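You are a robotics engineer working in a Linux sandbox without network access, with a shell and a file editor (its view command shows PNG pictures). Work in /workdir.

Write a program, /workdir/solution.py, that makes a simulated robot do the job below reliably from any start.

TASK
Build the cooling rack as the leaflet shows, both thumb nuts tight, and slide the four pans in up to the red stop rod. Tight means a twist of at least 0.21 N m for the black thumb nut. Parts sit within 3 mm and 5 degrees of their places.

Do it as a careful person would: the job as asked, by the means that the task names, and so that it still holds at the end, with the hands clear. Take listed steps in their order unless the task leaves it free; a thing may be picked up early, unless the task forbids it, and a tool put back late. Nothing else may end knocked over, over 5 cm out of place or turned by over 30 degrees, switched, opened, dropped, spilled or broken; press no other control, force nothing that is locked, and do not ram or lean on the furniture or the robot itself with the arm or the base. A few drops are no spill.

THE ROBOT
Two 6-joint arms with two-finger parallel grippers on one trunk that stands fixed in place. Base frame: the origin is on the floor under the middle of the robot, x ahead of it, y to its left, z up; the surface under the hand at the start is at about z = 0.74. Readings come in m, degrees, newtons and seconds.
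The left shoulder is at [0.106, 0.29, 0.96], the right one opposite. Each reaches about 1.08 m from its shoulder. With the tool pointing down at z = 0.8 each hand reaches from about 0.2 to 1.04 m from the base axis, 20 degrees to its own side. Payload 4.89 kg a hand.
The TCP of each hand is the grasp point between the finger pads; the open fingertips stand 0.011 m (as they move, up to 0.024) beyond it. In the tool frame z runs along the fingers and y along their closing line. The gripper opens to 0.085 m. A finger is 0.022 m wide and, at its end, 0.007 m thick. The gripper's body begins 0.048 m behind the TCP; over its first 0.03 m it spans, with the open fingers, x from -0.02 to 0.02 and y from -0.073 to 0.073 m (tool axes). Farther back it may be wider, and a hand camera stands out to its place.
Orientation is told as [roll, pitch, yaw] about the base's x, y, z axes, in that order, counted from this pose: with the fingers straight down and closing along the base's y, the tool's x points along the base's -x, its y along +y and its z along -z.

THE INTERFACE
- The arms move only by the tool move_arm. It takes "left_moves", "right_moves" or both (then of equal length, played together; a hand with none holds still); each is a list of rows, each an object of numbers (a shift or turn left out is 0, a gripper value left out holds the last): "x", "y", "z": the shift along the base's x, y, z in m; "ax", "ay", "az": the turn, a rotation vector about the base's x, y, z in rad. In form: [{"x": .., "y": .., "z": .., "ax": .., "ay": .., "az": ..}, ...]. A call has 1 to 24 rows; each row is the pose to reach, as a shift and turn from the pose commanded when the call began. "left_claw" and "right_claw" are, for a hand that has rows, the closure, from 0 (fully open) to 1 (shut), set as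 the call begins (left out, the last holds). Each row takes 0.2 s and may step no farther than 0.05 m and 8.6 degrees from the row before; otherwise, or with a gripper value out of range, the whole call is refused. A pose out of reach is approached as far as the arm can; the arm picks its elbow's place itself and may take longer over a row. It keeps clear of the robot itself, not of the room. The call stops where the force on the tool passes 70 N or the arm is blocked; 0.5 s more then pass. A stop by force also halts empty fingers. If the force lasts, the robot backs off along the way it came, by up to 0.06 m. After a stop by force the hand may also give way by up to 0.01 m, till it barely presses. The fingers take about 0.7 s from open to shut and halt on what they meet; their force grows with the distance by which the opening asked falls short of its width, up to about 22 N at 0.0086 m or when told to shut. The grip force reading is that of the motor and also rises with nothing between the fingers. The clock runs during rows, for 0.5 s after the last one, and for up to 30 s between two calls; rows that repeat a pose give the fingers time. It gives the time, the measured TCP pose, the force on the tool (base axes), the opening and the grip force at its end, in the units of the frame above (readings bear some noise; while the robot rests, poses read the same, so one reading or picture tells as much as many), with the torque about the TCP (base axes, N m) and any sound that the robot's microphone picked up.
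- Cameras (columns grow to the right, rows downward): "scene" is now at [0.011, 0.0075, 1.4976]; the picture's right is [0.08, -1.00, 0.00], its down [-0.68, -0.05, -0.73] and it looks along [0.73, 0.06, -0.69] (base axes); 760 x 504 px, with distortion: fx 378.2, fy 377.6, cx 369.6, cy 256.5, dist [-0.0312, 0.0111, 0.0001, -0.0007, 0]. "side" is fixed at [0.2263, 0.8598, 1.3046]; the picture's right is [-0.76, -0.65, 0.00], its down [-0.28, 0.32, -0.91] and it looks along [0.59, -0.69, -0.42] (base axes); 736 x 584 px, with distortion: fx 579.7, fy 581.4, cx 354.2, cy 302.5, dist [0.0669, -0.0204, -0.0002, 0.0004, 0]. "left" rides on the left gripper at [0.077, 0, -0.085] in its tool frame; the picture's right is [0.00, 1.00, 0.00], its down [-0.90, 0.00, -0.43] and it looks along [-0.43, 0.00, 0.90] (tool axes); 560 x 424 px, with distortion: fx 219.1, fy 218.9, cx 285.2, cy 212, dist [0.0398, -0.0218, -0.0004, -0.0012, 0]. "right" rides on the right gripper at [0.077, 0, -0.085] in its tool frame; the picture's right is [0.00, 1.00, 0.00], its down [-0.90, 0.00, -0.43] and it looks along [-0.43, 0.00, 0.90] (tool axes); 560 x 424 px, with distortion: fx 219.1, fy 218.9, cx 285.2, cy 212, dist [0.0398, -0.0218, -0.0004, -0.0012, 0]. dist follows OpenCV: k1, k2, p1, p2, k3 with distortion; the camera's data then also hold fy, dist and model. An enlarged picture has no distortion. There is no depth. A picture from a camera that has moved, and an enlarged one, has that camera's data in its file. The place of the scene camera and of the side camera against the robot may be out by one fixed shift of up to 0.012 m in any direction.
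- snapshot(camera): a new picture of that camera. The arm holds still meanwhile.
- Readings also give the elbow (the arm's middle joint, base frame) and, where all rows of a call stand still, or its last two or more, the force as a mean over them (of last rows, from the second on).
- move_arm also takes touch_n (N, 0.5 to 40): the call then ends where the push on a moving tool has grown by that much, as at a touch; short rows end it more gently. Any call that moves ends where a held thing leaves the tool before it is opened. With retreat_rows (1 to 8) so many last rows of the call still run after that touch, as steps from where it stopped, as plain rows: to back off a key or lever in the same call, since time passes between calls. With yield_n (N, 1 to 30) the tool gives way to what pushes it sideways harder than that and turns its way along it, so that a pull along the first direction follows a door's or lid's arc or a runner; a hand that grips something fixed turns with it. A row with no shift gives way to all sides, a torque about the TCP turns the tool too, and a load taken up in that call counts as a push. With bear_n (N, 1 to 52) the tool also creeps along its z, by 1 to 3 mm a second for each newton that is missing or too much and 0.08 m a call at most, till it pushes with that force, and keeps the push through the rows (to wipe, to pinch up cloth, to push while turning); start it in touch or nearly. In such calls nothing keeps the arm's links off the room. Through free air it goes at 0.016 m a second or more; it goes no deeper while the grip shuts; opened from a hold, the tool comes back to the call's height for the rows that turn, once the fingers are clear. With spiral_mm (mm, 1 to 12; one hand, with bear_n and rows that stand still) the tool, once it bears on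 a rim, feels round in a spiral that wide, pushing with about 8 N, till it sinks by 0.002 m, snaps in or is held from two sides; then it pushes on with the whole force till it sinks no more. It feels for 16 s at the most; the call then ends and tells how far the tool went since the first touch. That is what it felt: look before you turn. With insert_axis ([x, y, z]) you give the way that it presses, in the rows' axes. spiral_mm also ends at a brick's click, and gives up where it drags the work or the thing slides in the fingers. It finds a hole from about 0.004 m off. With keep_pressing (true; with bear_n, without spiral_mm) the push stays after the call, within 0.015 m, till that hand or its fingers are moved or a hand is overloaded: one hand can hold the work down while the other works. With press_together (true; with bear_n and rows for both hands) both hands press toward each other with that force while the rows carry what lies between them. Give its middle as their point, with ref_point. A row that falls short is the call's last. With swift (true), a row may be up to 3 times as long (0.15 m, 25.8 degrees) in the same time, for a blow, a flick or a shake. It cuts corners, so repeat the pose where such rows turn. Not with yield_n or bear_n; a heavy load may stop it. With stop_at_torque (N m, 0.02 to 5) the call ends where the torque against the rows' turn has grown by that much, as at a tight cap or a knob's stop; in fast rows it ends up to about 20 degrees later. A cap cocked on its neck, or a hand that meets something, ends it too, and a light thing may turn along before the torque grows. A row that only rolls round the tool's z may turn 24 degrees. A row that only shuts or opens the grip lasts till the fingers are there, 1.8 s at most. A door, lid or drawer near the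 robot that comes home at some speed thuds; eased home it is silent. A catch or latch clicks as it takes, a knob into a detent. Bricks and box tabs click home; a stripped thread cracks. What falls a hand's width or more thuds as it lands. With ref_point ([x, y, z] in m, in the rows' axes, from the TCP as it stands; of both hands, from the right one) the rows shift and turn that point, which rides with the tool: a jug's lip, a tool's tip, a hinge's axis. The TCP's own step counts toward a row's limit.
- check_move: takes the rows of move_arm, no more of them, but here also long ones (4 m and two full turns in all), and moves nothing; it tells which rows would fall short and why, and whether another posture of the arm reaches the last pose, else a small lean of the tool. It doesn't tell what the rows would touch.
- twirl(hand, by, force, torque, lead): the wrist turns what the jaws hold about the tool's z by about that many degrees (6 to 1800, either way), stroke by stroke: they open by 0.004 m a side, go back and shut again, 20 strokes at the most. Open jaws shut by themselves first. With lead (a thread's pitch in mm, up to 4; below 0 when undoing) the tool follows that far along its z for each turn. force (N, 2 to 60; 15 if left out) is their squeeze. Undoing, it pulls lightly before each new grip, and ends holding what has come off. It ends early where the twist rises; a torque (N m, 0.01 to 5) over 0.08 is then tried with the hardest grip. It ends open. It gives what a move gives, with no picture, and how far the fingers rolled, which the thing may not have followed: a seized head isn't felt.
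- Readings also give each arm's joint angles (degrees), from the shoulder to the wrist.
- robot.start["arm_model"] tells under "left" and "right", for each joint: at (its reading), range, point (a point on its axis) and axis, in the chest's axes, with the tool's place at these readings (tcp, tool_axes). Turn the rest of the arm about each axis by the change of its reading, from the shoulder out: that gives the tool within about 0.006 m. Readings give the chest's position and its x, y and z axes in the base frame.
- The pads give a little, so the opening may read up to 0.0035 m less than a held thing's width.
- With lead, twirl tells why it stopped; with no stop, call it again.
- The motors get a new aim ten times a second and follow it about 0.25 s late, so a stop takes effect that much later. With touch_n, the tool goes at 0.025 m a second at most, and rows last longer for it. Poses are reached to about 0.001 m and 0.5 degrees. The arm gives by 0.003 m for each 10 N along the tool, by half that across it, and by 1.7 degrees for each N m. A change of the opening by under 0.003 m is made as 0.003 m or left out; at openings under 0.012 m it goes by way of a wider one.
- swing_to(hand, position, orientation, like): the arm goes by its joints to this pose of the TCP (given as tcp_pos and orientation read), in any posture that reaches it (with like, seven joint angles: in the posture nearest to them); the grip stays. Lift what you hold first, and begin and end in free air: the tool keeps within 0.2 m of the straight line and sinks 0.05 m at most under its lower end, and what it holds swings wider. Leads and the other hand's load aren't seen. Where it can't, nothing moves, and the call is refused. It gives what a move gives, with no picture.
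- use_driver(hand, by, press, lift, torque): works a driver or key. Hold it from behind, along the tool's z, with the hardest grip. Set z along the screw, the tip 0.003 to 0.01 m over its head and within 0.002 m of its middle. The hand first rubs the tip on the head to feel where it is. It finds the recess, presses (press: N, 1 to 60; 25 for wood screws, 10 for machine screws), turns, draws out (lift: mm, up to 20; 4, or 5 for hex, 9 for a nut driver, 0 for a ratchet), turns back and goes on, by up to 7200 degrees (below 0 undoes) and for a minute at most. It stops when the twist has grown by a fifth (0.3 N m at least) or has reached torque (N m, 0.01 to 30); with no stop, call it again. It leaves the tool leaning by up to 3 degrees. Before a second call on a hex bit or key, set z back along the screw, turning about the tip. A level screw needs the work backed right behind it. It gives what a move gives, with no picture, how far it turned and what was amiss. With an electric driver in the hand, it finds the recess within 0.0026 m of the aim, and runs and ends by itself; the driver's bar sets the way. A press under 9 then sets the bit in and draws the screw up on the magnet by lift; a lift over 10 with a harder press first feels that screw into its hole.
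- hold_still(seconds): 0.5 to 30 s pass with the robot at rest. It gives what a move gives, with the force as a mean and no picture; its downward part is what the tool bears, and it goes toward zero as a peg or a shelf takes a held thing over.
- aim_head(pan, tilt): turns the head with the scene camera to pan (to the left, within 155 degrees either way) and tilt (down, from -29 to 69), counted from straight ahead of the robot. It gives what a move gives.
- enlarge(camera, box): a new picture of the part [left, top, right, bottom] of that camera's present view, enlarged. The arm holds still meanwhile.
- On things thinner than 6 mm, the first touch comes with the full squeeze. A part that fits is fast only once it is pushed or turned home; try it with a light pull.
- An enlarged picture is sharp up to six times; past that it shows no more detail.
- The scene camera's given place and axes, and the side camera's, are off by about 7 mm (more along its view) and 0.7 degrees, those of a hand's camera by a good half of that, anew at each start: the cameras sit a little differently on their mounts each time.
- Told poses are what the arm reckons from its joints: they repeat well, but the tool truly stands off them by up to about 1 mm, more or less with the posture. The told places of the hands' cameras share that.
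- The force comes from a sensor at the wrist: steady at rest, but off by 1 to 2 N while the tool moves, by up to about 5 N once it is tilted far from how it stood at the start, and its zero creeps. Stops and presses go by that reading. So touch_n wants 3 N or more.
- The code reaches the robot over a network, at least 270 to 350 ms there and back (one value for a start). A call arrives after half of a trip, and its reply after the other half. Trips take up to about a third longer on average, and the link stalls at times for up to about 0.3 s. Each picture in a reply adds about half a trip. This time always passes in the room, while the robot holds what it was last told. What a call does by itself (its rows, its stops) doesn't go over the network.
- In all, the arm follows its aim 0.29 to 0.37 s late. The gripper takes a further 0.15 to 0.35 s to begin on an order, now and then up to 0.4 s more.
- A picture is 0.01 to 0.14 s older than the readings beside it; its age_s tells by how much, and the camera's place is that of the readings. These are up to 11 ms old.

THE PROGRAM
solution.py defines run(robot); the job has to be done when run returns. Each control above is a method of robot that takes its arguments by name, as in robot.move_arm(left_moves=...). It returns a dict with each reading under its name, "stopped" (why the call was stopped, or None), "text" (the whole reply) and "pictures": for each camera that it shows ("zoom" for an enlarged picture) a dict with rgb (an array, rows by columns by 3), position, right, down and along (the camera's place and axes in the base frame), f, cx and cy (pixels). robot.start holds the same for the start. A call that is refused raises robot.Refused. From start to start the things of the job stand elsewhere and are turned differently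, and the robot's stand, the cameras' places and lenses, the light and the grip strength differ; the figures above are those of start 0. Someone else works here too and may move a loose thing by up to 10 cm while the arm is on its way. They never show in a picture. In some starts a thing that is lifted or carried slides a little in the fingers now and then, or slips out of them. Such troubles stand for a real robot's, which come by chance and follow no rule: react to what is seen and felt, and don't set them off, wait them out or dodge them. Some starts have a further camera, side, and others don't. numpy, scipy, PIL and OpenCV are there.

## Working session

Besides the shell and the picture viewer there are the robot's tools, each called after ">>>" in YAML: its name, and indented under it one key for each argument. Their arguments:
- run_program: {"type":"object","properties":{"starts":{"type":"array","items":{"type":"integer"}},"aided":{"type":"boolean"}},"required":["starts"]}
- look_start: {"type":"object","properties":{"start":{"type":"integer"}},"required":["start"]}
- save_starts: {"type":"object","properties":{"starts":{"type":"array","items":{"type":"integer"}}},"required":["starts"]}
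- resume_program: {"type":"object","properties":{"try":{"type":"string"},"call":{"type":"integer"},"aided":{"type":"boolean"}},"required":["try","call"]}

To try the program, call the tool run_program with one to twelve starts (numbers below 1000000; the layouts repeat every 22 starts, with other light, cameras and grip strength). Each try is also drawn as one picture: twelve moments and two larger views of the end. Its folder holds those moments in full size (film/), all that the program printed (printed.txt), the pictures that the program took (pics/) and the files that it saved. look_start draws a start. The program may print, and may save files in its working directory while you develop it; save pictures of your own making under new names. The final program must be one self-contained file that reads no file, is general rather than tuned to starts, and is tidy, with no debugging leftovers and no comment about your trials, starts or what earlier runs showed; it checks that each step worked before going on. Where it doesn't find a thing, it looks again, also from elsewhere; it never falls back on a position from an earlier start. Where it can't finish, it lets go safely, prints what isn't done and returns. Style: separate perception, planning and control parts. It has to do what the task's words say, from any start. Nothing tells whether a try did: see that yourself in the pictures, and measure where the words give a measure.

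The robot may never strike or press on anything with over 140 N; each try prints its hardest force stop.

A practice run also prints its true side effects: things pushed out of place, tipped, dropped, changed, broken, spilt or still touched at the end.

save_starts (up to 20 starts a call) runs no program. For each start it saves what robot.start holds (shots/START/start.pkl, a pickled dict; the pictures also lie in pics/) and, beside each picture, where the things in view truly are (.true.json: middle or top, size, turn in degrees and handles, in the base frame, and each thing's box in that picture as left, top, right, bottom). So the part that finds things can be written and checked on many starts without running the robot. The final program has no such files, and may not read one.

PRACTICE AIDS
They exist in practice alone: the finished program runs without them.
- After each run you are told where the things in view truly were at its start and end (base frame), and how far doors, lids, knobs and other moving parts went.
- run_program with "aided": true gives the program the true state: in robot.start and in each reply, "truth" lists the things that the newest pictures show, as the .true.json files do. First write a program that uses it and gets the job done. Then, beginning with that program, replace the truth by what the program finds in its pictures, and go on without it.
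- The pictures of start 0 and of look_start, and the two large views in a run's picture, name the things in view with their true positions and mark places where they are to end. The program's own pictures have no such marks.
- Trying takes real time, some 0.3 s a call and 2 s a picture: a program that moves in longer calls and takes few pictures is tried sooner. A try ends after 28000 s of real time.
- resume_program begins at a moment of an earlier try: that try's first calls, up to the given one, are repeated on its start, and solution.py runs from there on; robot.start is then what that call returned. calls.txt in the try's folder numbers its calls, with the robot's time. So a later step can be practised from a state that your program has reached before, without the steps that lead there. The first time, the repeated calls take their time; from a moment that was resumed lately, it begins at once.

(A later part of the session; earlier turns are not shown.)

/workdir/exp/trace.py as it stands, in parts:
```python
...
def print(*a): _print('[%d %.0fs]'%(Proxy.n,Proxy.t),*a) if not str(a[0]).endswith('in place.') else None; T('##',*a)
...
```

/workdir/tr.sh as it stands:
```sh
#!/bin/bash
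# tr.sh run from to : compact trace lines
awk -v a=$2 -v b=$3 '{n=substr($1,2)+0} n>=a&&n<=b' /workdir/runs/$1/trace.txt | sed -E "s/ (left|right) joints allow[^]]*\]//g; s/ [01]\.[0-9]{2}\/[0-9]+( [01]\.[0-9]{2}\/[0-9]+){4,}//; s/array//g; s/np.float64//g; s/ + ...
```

View /workdir/pics/a.png

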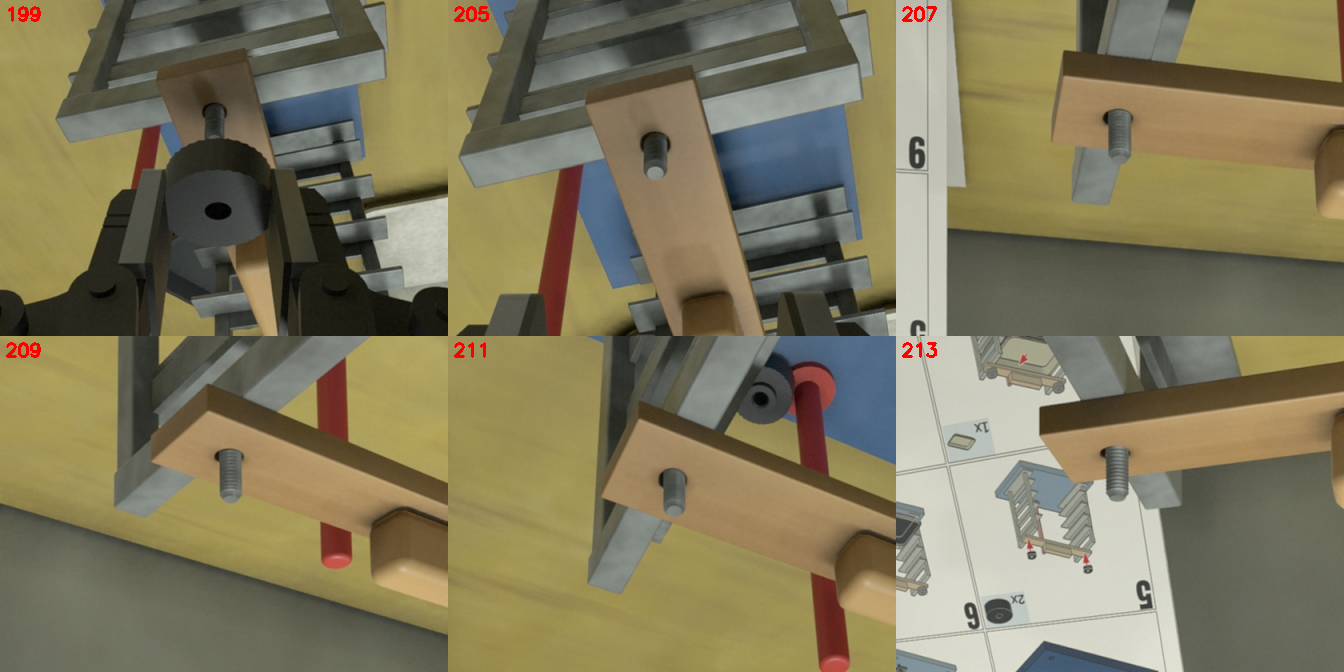

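```bash
cd /workdir; grep -h -E "calibrate_hand" runs/020_start*/trace.txt | sed -E 's/array//g; s/ +/ /g; s/,//g' | cut -c1-190; grep -E "survey" runs/020_start33/trace.txt | cut -c1-70 | head -14; ./tr.sh 020_start33 196 202 . 150; grep -E "rack_in|misfit" runs/020_start33/trace.txt | sed -E 's/array//g; s/ +/ /g; s/,//g'| cut -c1-100 | head -24
```

```text
[18 44s] calibrate_hand ('left' ([869.8 -50.4 759.1 -0.  0.2 0. ]) ([-2.  1.4 0.4 0.5 0.6 0.2])) 0.94/295 0.97/316 1.00/316 1.00/306 1.00/306 1.00/304
[31 70s] calibrate_hand ('right' ([870.5 -49.4 760.4 0.1 0.1 -0.2]) ([ 2.2 -2.3 -5.8 -0.4 0.  0.2])) 0.95/305 0.97/316 1.00/316 1.00/305 1.00/306 1.00/307
[20 48s] calibrate_hand ('left' ([ 920.8 -100.4 759.6 -0.3 0.1 0.4]) ([ 2.2 8.7 6.6 -0.2 -0.2 -0.2])) 0.41/315 0.96/300 1.00/316 1.00/289 1.00/292 1.00/300 1.00/312
[33 74s] calibrate_hand ('right' ([919.9 -99.9 760.5 -0.3 -0.1 0.3]) ([-2.1 2.7 2.5 -0.  0.2 -0.3])) 0.96/304 0.97/308 1.00/316 1.00/295 1.00/293 1.00/302
[18 46s] calibrate_hand ('left' ([869.5 -49.4 759.4 0.1 0.  -0.1]) ([ 1.9 -3.7 -3.5 -0.5 -0.1 0.6])) 0.96/321 0.96/311 1.00/316 1.00/293 0.99/292 0.98/307
[31 72s] calibrate_hand ('right' ([870.6 -49.8 759.8 0.1 0.1 0.1]) ([-0.5 -0.2 -9.2 -0.1 0.3 -0.1])) 0.93/289 0.95/303 0.99/316 1.00/306 0.99/307 0.99/292
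[18 48s] calibrate_hand ('left' ([870.3 0.6 759.8 -0.1 0.1 0.2]) ([-0.1 -0.9 -2.5 -0.2 -0.1 -0.2])) 0.95/312 0.96/306 1.00/316 1.00/297 0.99/295 1.00/302
[31 77s] calibrate_hand ('right' ([869.6 -0.1 760.2 -0.1 0.  0.2]) ([ 0.3 0.7 -1.9 0.  0.2 0.3])) 0.95/298 0.96/302 1.00/316 1.00/292 1.00/302 1.00/296
[18 43s] calibrate_hand ('left' ([ 869.7 -100.4 760.3 0.1 -0.  -0.2]) ([-0.9 -2.6 5.  -0.1 0.3 -0.3])) 0.94/281 0.98/313 0.99/316 1.00/302 1.00/311 1.00/310
[31 68s] calibrate_hand ('right' ([870.1 -99.5 759.8 -0.  0.1 0.1]) ([ 1.4 -3.6 -0.5 -0.  0.  -0.4])) 0.96/311 0.98/316 1.00/316 1.00/303 1.00/302 1.00/313
[18 44s] calibrate_hand ('left' ([869.9 -50.5 759.2 0.1 0.1 -0.1]) ([ 1.1 2.  6.  -0.2 -0.  -0.5])) 0.94/272 0.95/294 1.00/316 1.00/287 1.00/295 1.00/290
[31 71s] calibrate_hand ('right' ([870.5 -49.4 759.6 0.1 0.  -0.1]) ([ 0.2 1.9 1.9 0.  -0.2 -0. ])) 0.97/318 0.96/305 1.00/316 1.00/281 1.00/285 1.00/303
[18 45s] calibrate_hand ('left' ([870.3 -49.2 759.4 0.2 -0.1 -0.2]) ([ 3.3 -4.5 0.3 0.6 0.  -0.1])) 0.96/316 0.97/316 1.00/316 1.00/303 1.00/302 1.00/305
[31 71s] calibrate_hand ('right' ([870.  -49.6 760.4 0.2 0.  -0.2]) ([ 3.3 2.2 -3.1 -0.3 -0.  0.6])) 0.95/294 0.96/306 1.00/316 1.00/292 1.00/301 1.00/300
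[18 46s] calibrate_hand ('left' ([869.8 -99.8 759.9 0.  0.2 -0. ]) ([-0.6 -3.4 -2.7 0.1 0.2 -0.2])) 0.95/311 0.96/311 1.00/316 1.00/301 1.00/302 0.99/302
[31 74s] calibrate_hand ('right' ([869.2 -99.9 759.4 0.1 0.3 -0.1]) ([-2.2 3.9 -0.7 -0.2 0.3 -0.2])) 0.97/296 0.98/302 0.99/316 1.00/287 1.00/295 1.00/297
[18 46s] calibrate_hand ('left' ([ 920.7 -150.2 759.  0.  -0.  -0.1]) ([-1.3 0.2 0.4 -0.3 -0.1 0.1])) 0.96/298 0.97/306 0.99/316 1.00/299 1.00/297 1.00/302
[31 72s] calibrate_hand ('right' ([ 920.3 -150.3 759.9 -0.1 -0.  0.2]) ([ 6.2 4.7 -2.  -0.  -0.  -0.1])) 0.93/298 0.96/305 1.00/316 1.00/291 0.98/298 0.98/299
[18 45s] calibrate_hand ('left' ([870.7 -99.6 759.6 -0.1 0.1 0.3]) ([ 0.2 1.8 -3.7 -0.3 -0.  0.1])) 0.94/295 0.96/297 1.00/316 1.00/289 0.99/298 1.00/288
[31 71s] calibrate_hand ('right' ([ 870.  -100.1 760.1 -0.  0.  0.1]) ([ 0.3 0.4 1.5 0.1 0.1 -0.1])) 0.95/310 0.96/302 1.00/316 1.00/289 0.99/291 0.98/302
[18 46s] calibrate_hand ('left' ([870.1 49.4 759.7 0.  0.  -0.1]) ([ 1.2 -1.  -5.3 -0.1 0.4 0.4])) 0.94/301 0.96/306 1.00/316 1.00/303 1.00/304 1.00/301
[31 73s] calibrate_hand ('right' ([870.1 50.6 760.1 0.  0.1 -0.1]) ([ 0.4 -0.8 0.2 -0.2 0.2 0. ])) 0.97/309 0.99/306 1.00/316 1.00/294 1.00/295 1.00/302
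[18 45s] calibrate_hand ('left' ([869.5 -0.5 760.6 0.1 -0.1 -0.3]) ([ 5.5 -0.5 -1.  -0.1 -0.3 0.3])) 0.90/318 0.97/310 1.00/316 1.00/292 1.00/293 1.00/306
[31 73s] calibrate_hand ('right' ([870.  -0.4 760.2 0.1 0.1 -0.1]) ([ 1.5 2.8 -6.7 -0.  0.2 -0.2])) 0.93/293 0.96/303 1.00/316 1.00/295 0.99/298 1.00/289
[5 9s] survey le[1154 -358  899] ba[881  -1 773] ho[887 489 763] ba[ 8
[33 77s] survey le[1141 -357  871] ba[867   0 752] ho[871 490 749] ba[
[65 171s] survey le[1141 -357  871] ba[867   0 752] ho[871 490 749] ba
[82 215s] survey le[1141 -357  871] ba[867   0 752] ho[870 486 749] fr
[104 270s] survey le[1141 -357  871] ba[867   0 752] ho[870 486 749] b
[128 326s] survey le[1141 -357  871] ba[867   0 752] ho[869 484 750] b
[141 351s] survey le[1141 -357  871] ba[867   0 752] ho[869 484 750] b
[153 376s] survey le[1141 -357  871] ba[867   0 752] ho[869 484 750] b
[165 400s] survey le[1141 -357  871] ba[867   0 752] ho[869 484 750] b
[183 445s] survey le[1141 -357  871] ba[867   0 752] ho[869 484 750] n
[221 506s] survey le[1141 -357  871] ba[867   0 752] ho[869 484 750] n
[295 698s] survey le[1141 -357  871] ba[867   0 752] ho[869 484 750] n
[297 698s] survey le[1141 -357  871] ba[867   0 752] ho[869 484 750] n
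[299 698s] survey le[1141 -357  871] ba[867   0 752] ho[869 484 750] n
[196 476s] mv r 2 [0.8578 -0.0999 1.0084] [-0.3 -15.8 75.2] F [-0.1 -0.7 -0.8] M [0.11 -0.02 -0.01] w 0.026 43.6
[197 476s] regard (nut toolframe ([ 0.8 0.1 -0.3 0.1 -2.3 -0. ]) ([ 0.7 0.  -1. ]) 1.00) 1.00/71
[197 476s] rack_in [ 0.9 -1. -0.8 -0.1 -0.1 -0.1] 0.83/506
[198 478s] mv r 1 [0.8575 -0.1009 1.008] [-0.6 -12.8 75.3] F [-0.3 -0.5 0.2] M [0.06 -0.07 -0.03] w 0.026 44.1
[199 478s] regard (nut toolframe ([ 0.1 0.  -0.1 0.  0.  -0. ]) ([ 0.7 0.  -1. ]) 1.00) 0.96/73
[199 478s] rack_in [ 0.8 -1.1 -1. -0.1 -0.1 -0.1] 0.86/510
[200 480s] mv r 1 {touch_n: 6} [0.859 -0.1005 0.9976] [-0.7 -12.7 75.3] F [-0.7 1.5 0.3] M [-0.21 -0.1 -0.03] w 0.026 43.9
[201 483s] mv r 8 {touch_n: 4} [0.8596 -0.1003 0.9905] [-0.7 -12.8 75.3] F [-0.8 0.1 -0.4] M [0.02 -0.11 -0.03] w 0.026 43.6 stopped in row 8: the for
[202 485s] mv r 4 {touch_n: 11} [0.8591 -0.101 0.9896] [-0.5 -12.8 75.3] F [0.1 -0.9 0.1] M [0.16 -0.09 -0.03] w 0.026 43.7 stopped in row 4: the forc
[51 135s] rack_in [ 0.8 -0.7 -0.9 -0.1 0.1 -0. ] 0.99/274
[56 149s] rack_in [ 0.8 -0.8 -0.9 -0.1 0.1 0. ] 0.99/269
[62 166s] rack_in [ 1.1 -0.4 -1.2 -0.2 0.1 -0. ] 0.99/259
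[62 166s] misfit ('frame' ([-0.5 0.5 0.1 0.1 -0.2 -0.2])) 0.91/319 0.94/317 0.99/259
[73 192s] rack_in [ 1.6 1.5 -0.7 0. 0. -0. ] 0.61/1004
[79 210s] rack_in [ 1.5 1.3 -0.6 0. 0. -0.1] 0.58/822
[79 210s] misfit ('frame' ([ 1.5 -1.3 -2.5 -0.1 0.1 0.3])) 0.88/320 0.94/319 0.58/822
[90 235s] rack_in [ 1.5 1.3 -0.6 0. 0. -0.1] 0.62/1008
[95 248s] rack_in [ 1.6 1.4 -0.6 0. 0. -0. ] 0.63/1003
[101 265s] rack_in [ 1.4 1.4 -0.7 0. 0. -0.1] 0.58/827
[101 265s] misfit ('frame' ([-1.  -1.4 -0.3 -0.3 0.2 0.3])) 0.90/323 0.93/320 0.58/827
[113 294s] rack_in [ 1.5 0. -1.3 -0. -0. 0. ] 0.72/647
[118 304s] rack_in [ 1.1 -0.3 -1.5 -0. -0. 0.1] 0.72/645
[124 317s] rack_in [ 1.1 -0.1 -1.4 -0. -0. 0. ] 0.75/698
[124 317s] misfit ('rod' ([ 0.3 -0.4 0.1 -0.2 0.3 -0. ])) 0.98/143 0.75/698
[174 425s] rack_in [ 1.7 -1.1 -0.5 0. -0. -0.1] 0.83/412
[180 439s] rack_in [ 1.4 -1.1 -0.4 -0. 0. -0.1] 0.60/1013
[180 439s] misfit ('bar' ([-0.2 -0.  -1.1 0.  0.  0.1])) 0.88/172 0.91/172 0.60/1013
[192 468s] rack_in [ 0.9 -1.2 -0.8 -0.1 -0.1 -0.1] 0.81/512
[197 476s] rack_in [ 0.9 -1. -0.8 -0.1 -0.1 -0.1] 0.83/506
[199 478s] rack_in [ 0.8 -1.1 -1. -0.1 -0.1 -0.1] 0.86/510
[213 501s] misfit raised ['0.32/111' '0.22/112' '0.24/112' '0.15/114' '0.17/115' '0.14/112' '0.32/11
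[230 546s] rack_in [ 1.1 -1.1 -0.9 -0.1 -0.1 -0.1] 0.83/521
[236 558s] rack_in [ 1. -1. -0.9 0. -0.1 -0. ] 0.86/543
```

```bash
cd /workdir && cat > s2.py <<'EOF'
import re,glob,sys
for r in sorted(glob.glob('runs/'+sys.argv[1])):
    L=open(r+'/trace.txt').read().split('\n'); out=[]; kind=None
    z=lambda l:1000*float(re.search(r'\[[-\d.]+, [-\d.]+, ([-\d.]+)\]',l)[1])
    for i,l in enumerate(L):
        m=re.search(r"regard \('(\w+)'",l)
        if m: kind=m[1]
        if "'touch_n': 4" in l and kind in sys.argv[2:] and 'rack_in' in L[i-2]:
            top={'nut':16,'rod':19,'frame':19,'bar':24}[kind]
            s=kind[0]+':%.1f'%(top-z(L[i-1])+z(l))
            if "'touch_n': 11" in L[i+1]: s+='>%.1f'%(top-z(L[i-1])+z(L[i+1]))
            m=re.search(r"misfit \('\w+', array\((\[[^]]*\])",' '.join(L[i:i+7]))
            if m: s+=str(eval(m[1])[:3]).replace(' ','')
            out.append(s)
    print(r[-7:],*out)
EOF
python s2.py '020_*' nut; python s2.py '020_*' rod frame bar; ./tr.sh 020_start34 196 420 'regard|rack_in|misfit|pull_tight|stop_at|touch_n' 135 | sed -E 's/swift: //; s/ stop_at_torque: 0.13//' | head -50
```

```text
start30 n:9.8>9.8 n:9.7>9.7 n:10.0>10.0 n:9.2>9.2 n:9.7>9.7 n:9.5>9.5 n:10.3>10.3 n:3.7>3.6[-0.0,-0.0,-0.1] n:11.1>7.0[-0.6,-0.4,-0.1]
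start31 n:5.5>5.6[-0.6,0.2,-0.3] n:7.2>7.2[-0.8,-0.3,-0.2]
start32 n:10.1>5.7[0.1,0.2,-0.3] n:6.6>6.5[-0.6,-0.4,-0.2]
start33 n:10.0>9.7 n:8.9>8.0 n:9.0>4.0[0.0,0.0,-0.5]
start34 n:6.5>6.4[-0.3,-0.1,-0.3] n:5.6>5.6[-0.1,-0.8,-0.1]
start35 n:5.4>5.3[0.3,-0.1,-0.2] n:6.9>6.8[-0.4,-0.4,-0.3]
start36 n:5.7>5.7[-0.2,0.1,-0.3] n:6.0>6.0[-0.7,-0.4,-0.1]
start37 n:5.3>5.2[-0.2,0.0,-0.3] n:6.0>6.2[0.1,-0.4,-0.2]
start38 n:6.1>6.1[-0.3,-0.8,-0.3] n:6.2>6.2[-0.7,-0.1,-0.2]
start39 n:6.9>6.8[-0.2,0.1,-0.2] n:10.3>5.8[-0.1,-0.5,-0.4]
start40 n:6.2>6.2[0.2,-0.1,-0.4] n:5.9>5.9[-0.7,-0.4,-0.3]
start41 n:5.8>5.9[-0.1,0.0,-0.4] n:6.6>6.6[-0.6,-0.4,-0.3]
start30 f:13.3>13.2 f:-1.3>-1.3[-0.4,-0.2,-0.2] f:-0.8>-0.8[0.4,0.1,-0.4] r:-2.3>-2.3[-0.1,-0.4,0.1] b:-1.1>-1.0[0.1,-0.1,0.2]
start31 f:-1.0>-1.0[0.3,0.1,-0.2] f:-0.3>-0.2[-0.0,0.1,-0.7] r:-2.4>-2.4[1.2,0.3,-1.1] b:-0.8>-1.0[0.6,0.3,0.2]
start32 f:-0.5>-0.5[-0.3,0.0,-0.2] f:-0.3>0.2[0.1,0.0,-0.5] r:-2.0>-1.9[-0.1,0.4,0.1] b:0.0>0.0[0.5,0.0,-0.2]
start33 f:11.8>11.7 f:-2.5>-2.5[-0.5,0.5,0.1] f:12.3>-2.5[1.5,-1.3,-2.5] f:12.1>11.2 f:10.4>-1.6[-1.0,-1.4,-0.3] r:13.2>13.3 r:10.2>-1.5[0.3,-0.4,0.1] b:-1.7>-1.6[-0.2,-0.0,-1.1]
start34 f:-2.1>-2.2[-0.1,-0.1,-0.2] f:-0.4>-0.4[0.1,0.2,-0.6] r:-1.2>-1.1[-0.1,0.3,0.1] b:-0.7>-0.8[0.3,0.0,-0.0]
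start35 f:-0.6>-0.7[-0.1,-0.1,-0.3] f:-0.9>-0.6[0.2,-0.1,-0.4] r:-1.4>-1.4[0.9,-0.5,-1.3] b:-0.5>-0.6[0.5,0.4,0.0]
start36 f:-0.8>-0.8[-0.1,-0.0,-0.5] f:-1.6>-1.7[0.2,0.2,-0.4] r:-2.1>-2.2[-0.2,-0.2,0.2] b:0.0>-0.3[-0.7,-0.2,-0.2]
start37 f:-2.3>-2.3[0.3,-0.1,-0.5] f:-0.9>-0.9[-0.2,0.1,-0.5] r:-1.2>-1.2[-0.0,-0.2,0.0] b:-0.5>-0.2[0.3,-0.3,0.1]
start38 f:-1.1>-1.0[-0.0,-0.0,-0.1] f:-1.7>-1.7[0.1,-0.1,-0.6] r:-1.2>-1.2[1.0,0.1,-1.2] b:-0.4>-0.5[0.1,0.8,-0.0]
start39 f:-1.5>-1.5[0.2,-0.1,-0.2] f:-0.9>-1.0[-0.2,0.1,-0.6] r:-1.1>-1.3[1.0,-0.6,-0.9] b:0.2>0.1[0.3,0.5,0.1]
start40 f:-0.9>-0.9[0.0,-0.3,-0.5] f:-0.2>-0.1[0.1,-0.0,-0.7] r:-1.2>-1.2[-0.2,0.0,0.1] b:-1.0>-1.2[-0.3,-0.7,0.2]
start41 f:-1.7>-1.7[-0.0,-0.1,-0.4] f:-0.5>-0.6[0.1,0.0,-0.6] r:-0.9>-0.9[-0.1,0.1,0.2] b:-0.3>-0.3[-0.1,0.3,-0.2]
[197 455s] regard (nut toolframe ([-0.1 0.2 -0.1 -0.  -0.1 0. ]) ([-0.1 0.  0.2]) 1.00) 0.99/78
[201 466s] regard (nut toolframe ([-0.2 -0.  0.4 -0.  -0.2 0. ]) ([-0.1 0.  0.2]) 1.00) 1.00/75
[201 466s] rack_in [ 0.4 0.6 -0. -0.1 -0.1 0.2] 0.94/130
[202 468s] mv r 1 {touch_n: 6} [0.8584 -0.0028 0.9972] [-0.2 -21.6 75.4] F [0.0 -0.4 -0.6] M [0.11 -0.03 0.01] w 0.0276 29.8
[203 471s] mv r 9 {touch_n: 4} [0.8591 -0.0033 0.9868] [-0.1 -21.6 75.4] F [1.0 0.2 0.4] M [0.03 0.11 0.05] w 0.0276 29.8 stopped in ro
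[204 473s] mv r 3 {touch_n: 11} [0.8591 -0.0034 0.9868] [-0.1 -21.8 75.2] F [-0.4 0.5 8.2] M [-0.06 -0.06 0.06] w 0.0276 29.3
[207 477s] rack_in [ 0.7 0.5 -0.1 -0.1 -0. 0.3] 1.00/124
[207 477s] misfit (nut ([-0.1 -0.8 -0.1 -0.1 0.  -0.3])) 0.95/111 1.00/124
[210 489s] rack_in [-0.4 -0.4 0.4 0.1 0.1 -0.1] 0.79/219
[211 493s] mv l 3 {touch_n: 6} [0.8527 0.0026 0.9895] [-0.2 -22.2 -27.5] F [-0.8 -0.4 -0.6] M [0.03 -0.14 0.03] w 0.0408 0.0
[215 502s] mv l 17 {False} [0.8531 0.0044 0.9886] [0.3 -21.8 -42.8] F [-0.7 0.1 0.3] M [0.03 -0.1 0.02] w 0
[231 524s] pull_tight (0.014539691182335696 (103.62839686212232)) 
[235 535s] mv l 17 {False} [0.8604 0.0075 0.9883] [0.2 -21.7 -95.3] F [-1.0 -1.3 0.7] M [0.29 -0.24 0.12] w
[239 547s] mv l 17 {False} [0.861 0.008 0.9873] [0.2 -21.9 -95.1] F [-0.6 -1.1 -0.6] M [0.17 -0.09 0.07] w 
[243 558s] mv l 17 {False} [0.8559 0.0066 0.9874] [0.1 -21.8 -61.8] F [-2.4 -1.1 2.2] M [0.11 -0.04 0.03] w
[259 578s] pull_tight (0.028879335850712576 (496.3317150724822)) 
[263 586s] mv l 17 {False} [0.8522 0.0033 0.9867] [0.1 -22.0 -29.9] F [-1.9 0.2 -0.5] M [0.07 -0.12 -0.01] 
[279 607s] pull_tight (0.0072140274338647545 (587.1350335109972)) 
[283 616s] mv l 17 {False} [0.8611 0.0079 0.9865] [0.0 -22.0 -95.0] F [-1.7 -0.8 -0.1] M [0.15 -0.2 0.1] w 
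[287 628s] mv l 17 {False} [0.8592 0.0079 0.9862] [0.2 -22.0 -85.4] F [-0.4 -0.6 1.5] M [0.11 -0.15 0.07] w
[303 648s] pull_tight (0.03252256885677477 (868.4008914046187)) 
[307 657s] mv l 17 {False} [0.8542 0.0064 0.9865] [0.3 -21.8 -49.9] F [-1.6 -0.6 0.4] M [0.03 -0.27 0.05] w
[323 678s] pull_tight (0.024771362789757535 (979.129288266741)) 
[327 688s] mv l 17 {False} [0.8608 0.0074 0.9857] [0.0 -21.9 -95.3] F [-0.4 -0.6 0.2] M [0.16 -0.11 0.08] w
[331 696s] mv l 17 {False} [0.8522 0.0027 0.9852] [0.2 -22.0 -26.0] F [-0.5 -0.2 -0.7] M [-0.02 -0.12 0.0] 
[347 717s] pull_tight (0.03990725794564777 (1200.9951461603625)) 
[351 724s] mv l 17 {False} [0.8518 0.0027 0.9843] [0.2 -22.0 -23.3] F [-0.3 0.5 -0.2] M [-0.03 -0.1 -0.04] 
[367 744s] pull_tight (0.033519336407998465 (1285.161004053984)) 
[371 752s] mv l 17 {False} [0.8527 0.004 0.9844] [0.2 -21.8 -36.4] F [-0.1 -0.8 0.9] M [0.1 0.0 0.03] w 0.0
[404 792s] pull_tight (0.08083564492276393 (1433.4268614917112)) 
[407 795s] rack_in [-0.3 -0.8 0. 0.1 0. -0.2] 0.87/210
[407 795s] misfit (nut ([ 1.4 -1.  0.8 0.1 0.1 0.2])) 0.99/111 0.87/210
[409 796s] rack_in [-0.2 -0.9 0.2 0.1 -0. -0.1] 0.83/217
[410 799s] mv l 3 {touch_n: 6} [0.8522 0.0031 0.9836] [0.0 -22.1 -27.5] F [-0.3 -0.1 0.5] M [0.01 -0.03 0.01] w 0.04 0.1
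[414 809s] mv l 17 {False} [0.8546 0.0057 0.9837] [0.1 -22.0 -51.9] F [-1.2 -0.5 0.6] M [0.09 -0.2 0.05] w 
```

```bash
cd /workdir && wc -l src/*.py && cat build.sh ed.py tr.sh
```

```text
   119 src/00_geometry.py
   347 src/01_shapes.py
    99 src/02_arm.py
   267 src/03_fitting.py
   293 src/04_finding.py
   403 src/05_planning.py
   114 src/06_rig.py
   441 src/07_skills.py
   198 src/08_job.py
  2281 total
#!/bin/bash
cd /workdir; python3 - "$@" <<'PY'
import sys,glob
parts=[open(f).read().strip('\n') for f in sorted(glob.glob('src/0*.py'))+sys.argv[1:]]
open('solution.py','w').write('\n\n\n'.join(parts)+'\n')
open('lib.py','w').write('\n\n\n'.join(open(f).read().strip('\n') for f in sorted(glob.glob('src/0*.py')))+'\n')
PY
python3 -c "import solution"
def sub(p,*pairs):
    import glob
    p=glob.glob('/workdir/src/%s*'%p)[0] if len(p)==2 else p
    s=open(p).read()
    for a,b in zip(pairs[::2],pairs[1::2]):
        assert a in s,(p,a); s=s.replace(a,b)
    open(p,'w').write(s)
def cut(p,a,b,new):
    import glob
    p=glob.glob('/workdir/src/%s*'%p)[0] if len(p)==2 else p
    s=open(p).read(); i=s.index(a); j=s.index(b,i+1) if b else len(s)
    open(p,'w').write(s[:i]+new+s[j:])
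#!/bin/bash
# tr.sh run from to : compact trace lines
awk -v a=$2 -v b=$3 '{n=substr($1,2)+0} n>=a&&n<=b' /workdir/runs/$1/trace.txt | sed -E "s/ (left|right) joints allow[^]]*\]//g; s/ [01]\.[0-9]{2}\/[0-9]+( [01]\.[0-9]{2}\/[0-9]+){4,}//; s/array//g; s/np.float64//g; s/ +/ /g; s/,//g; s/'//g; s/ \((left|right) hand\)//" | grep -E "${4:-.}" | cut -c1-${5:-190}
```

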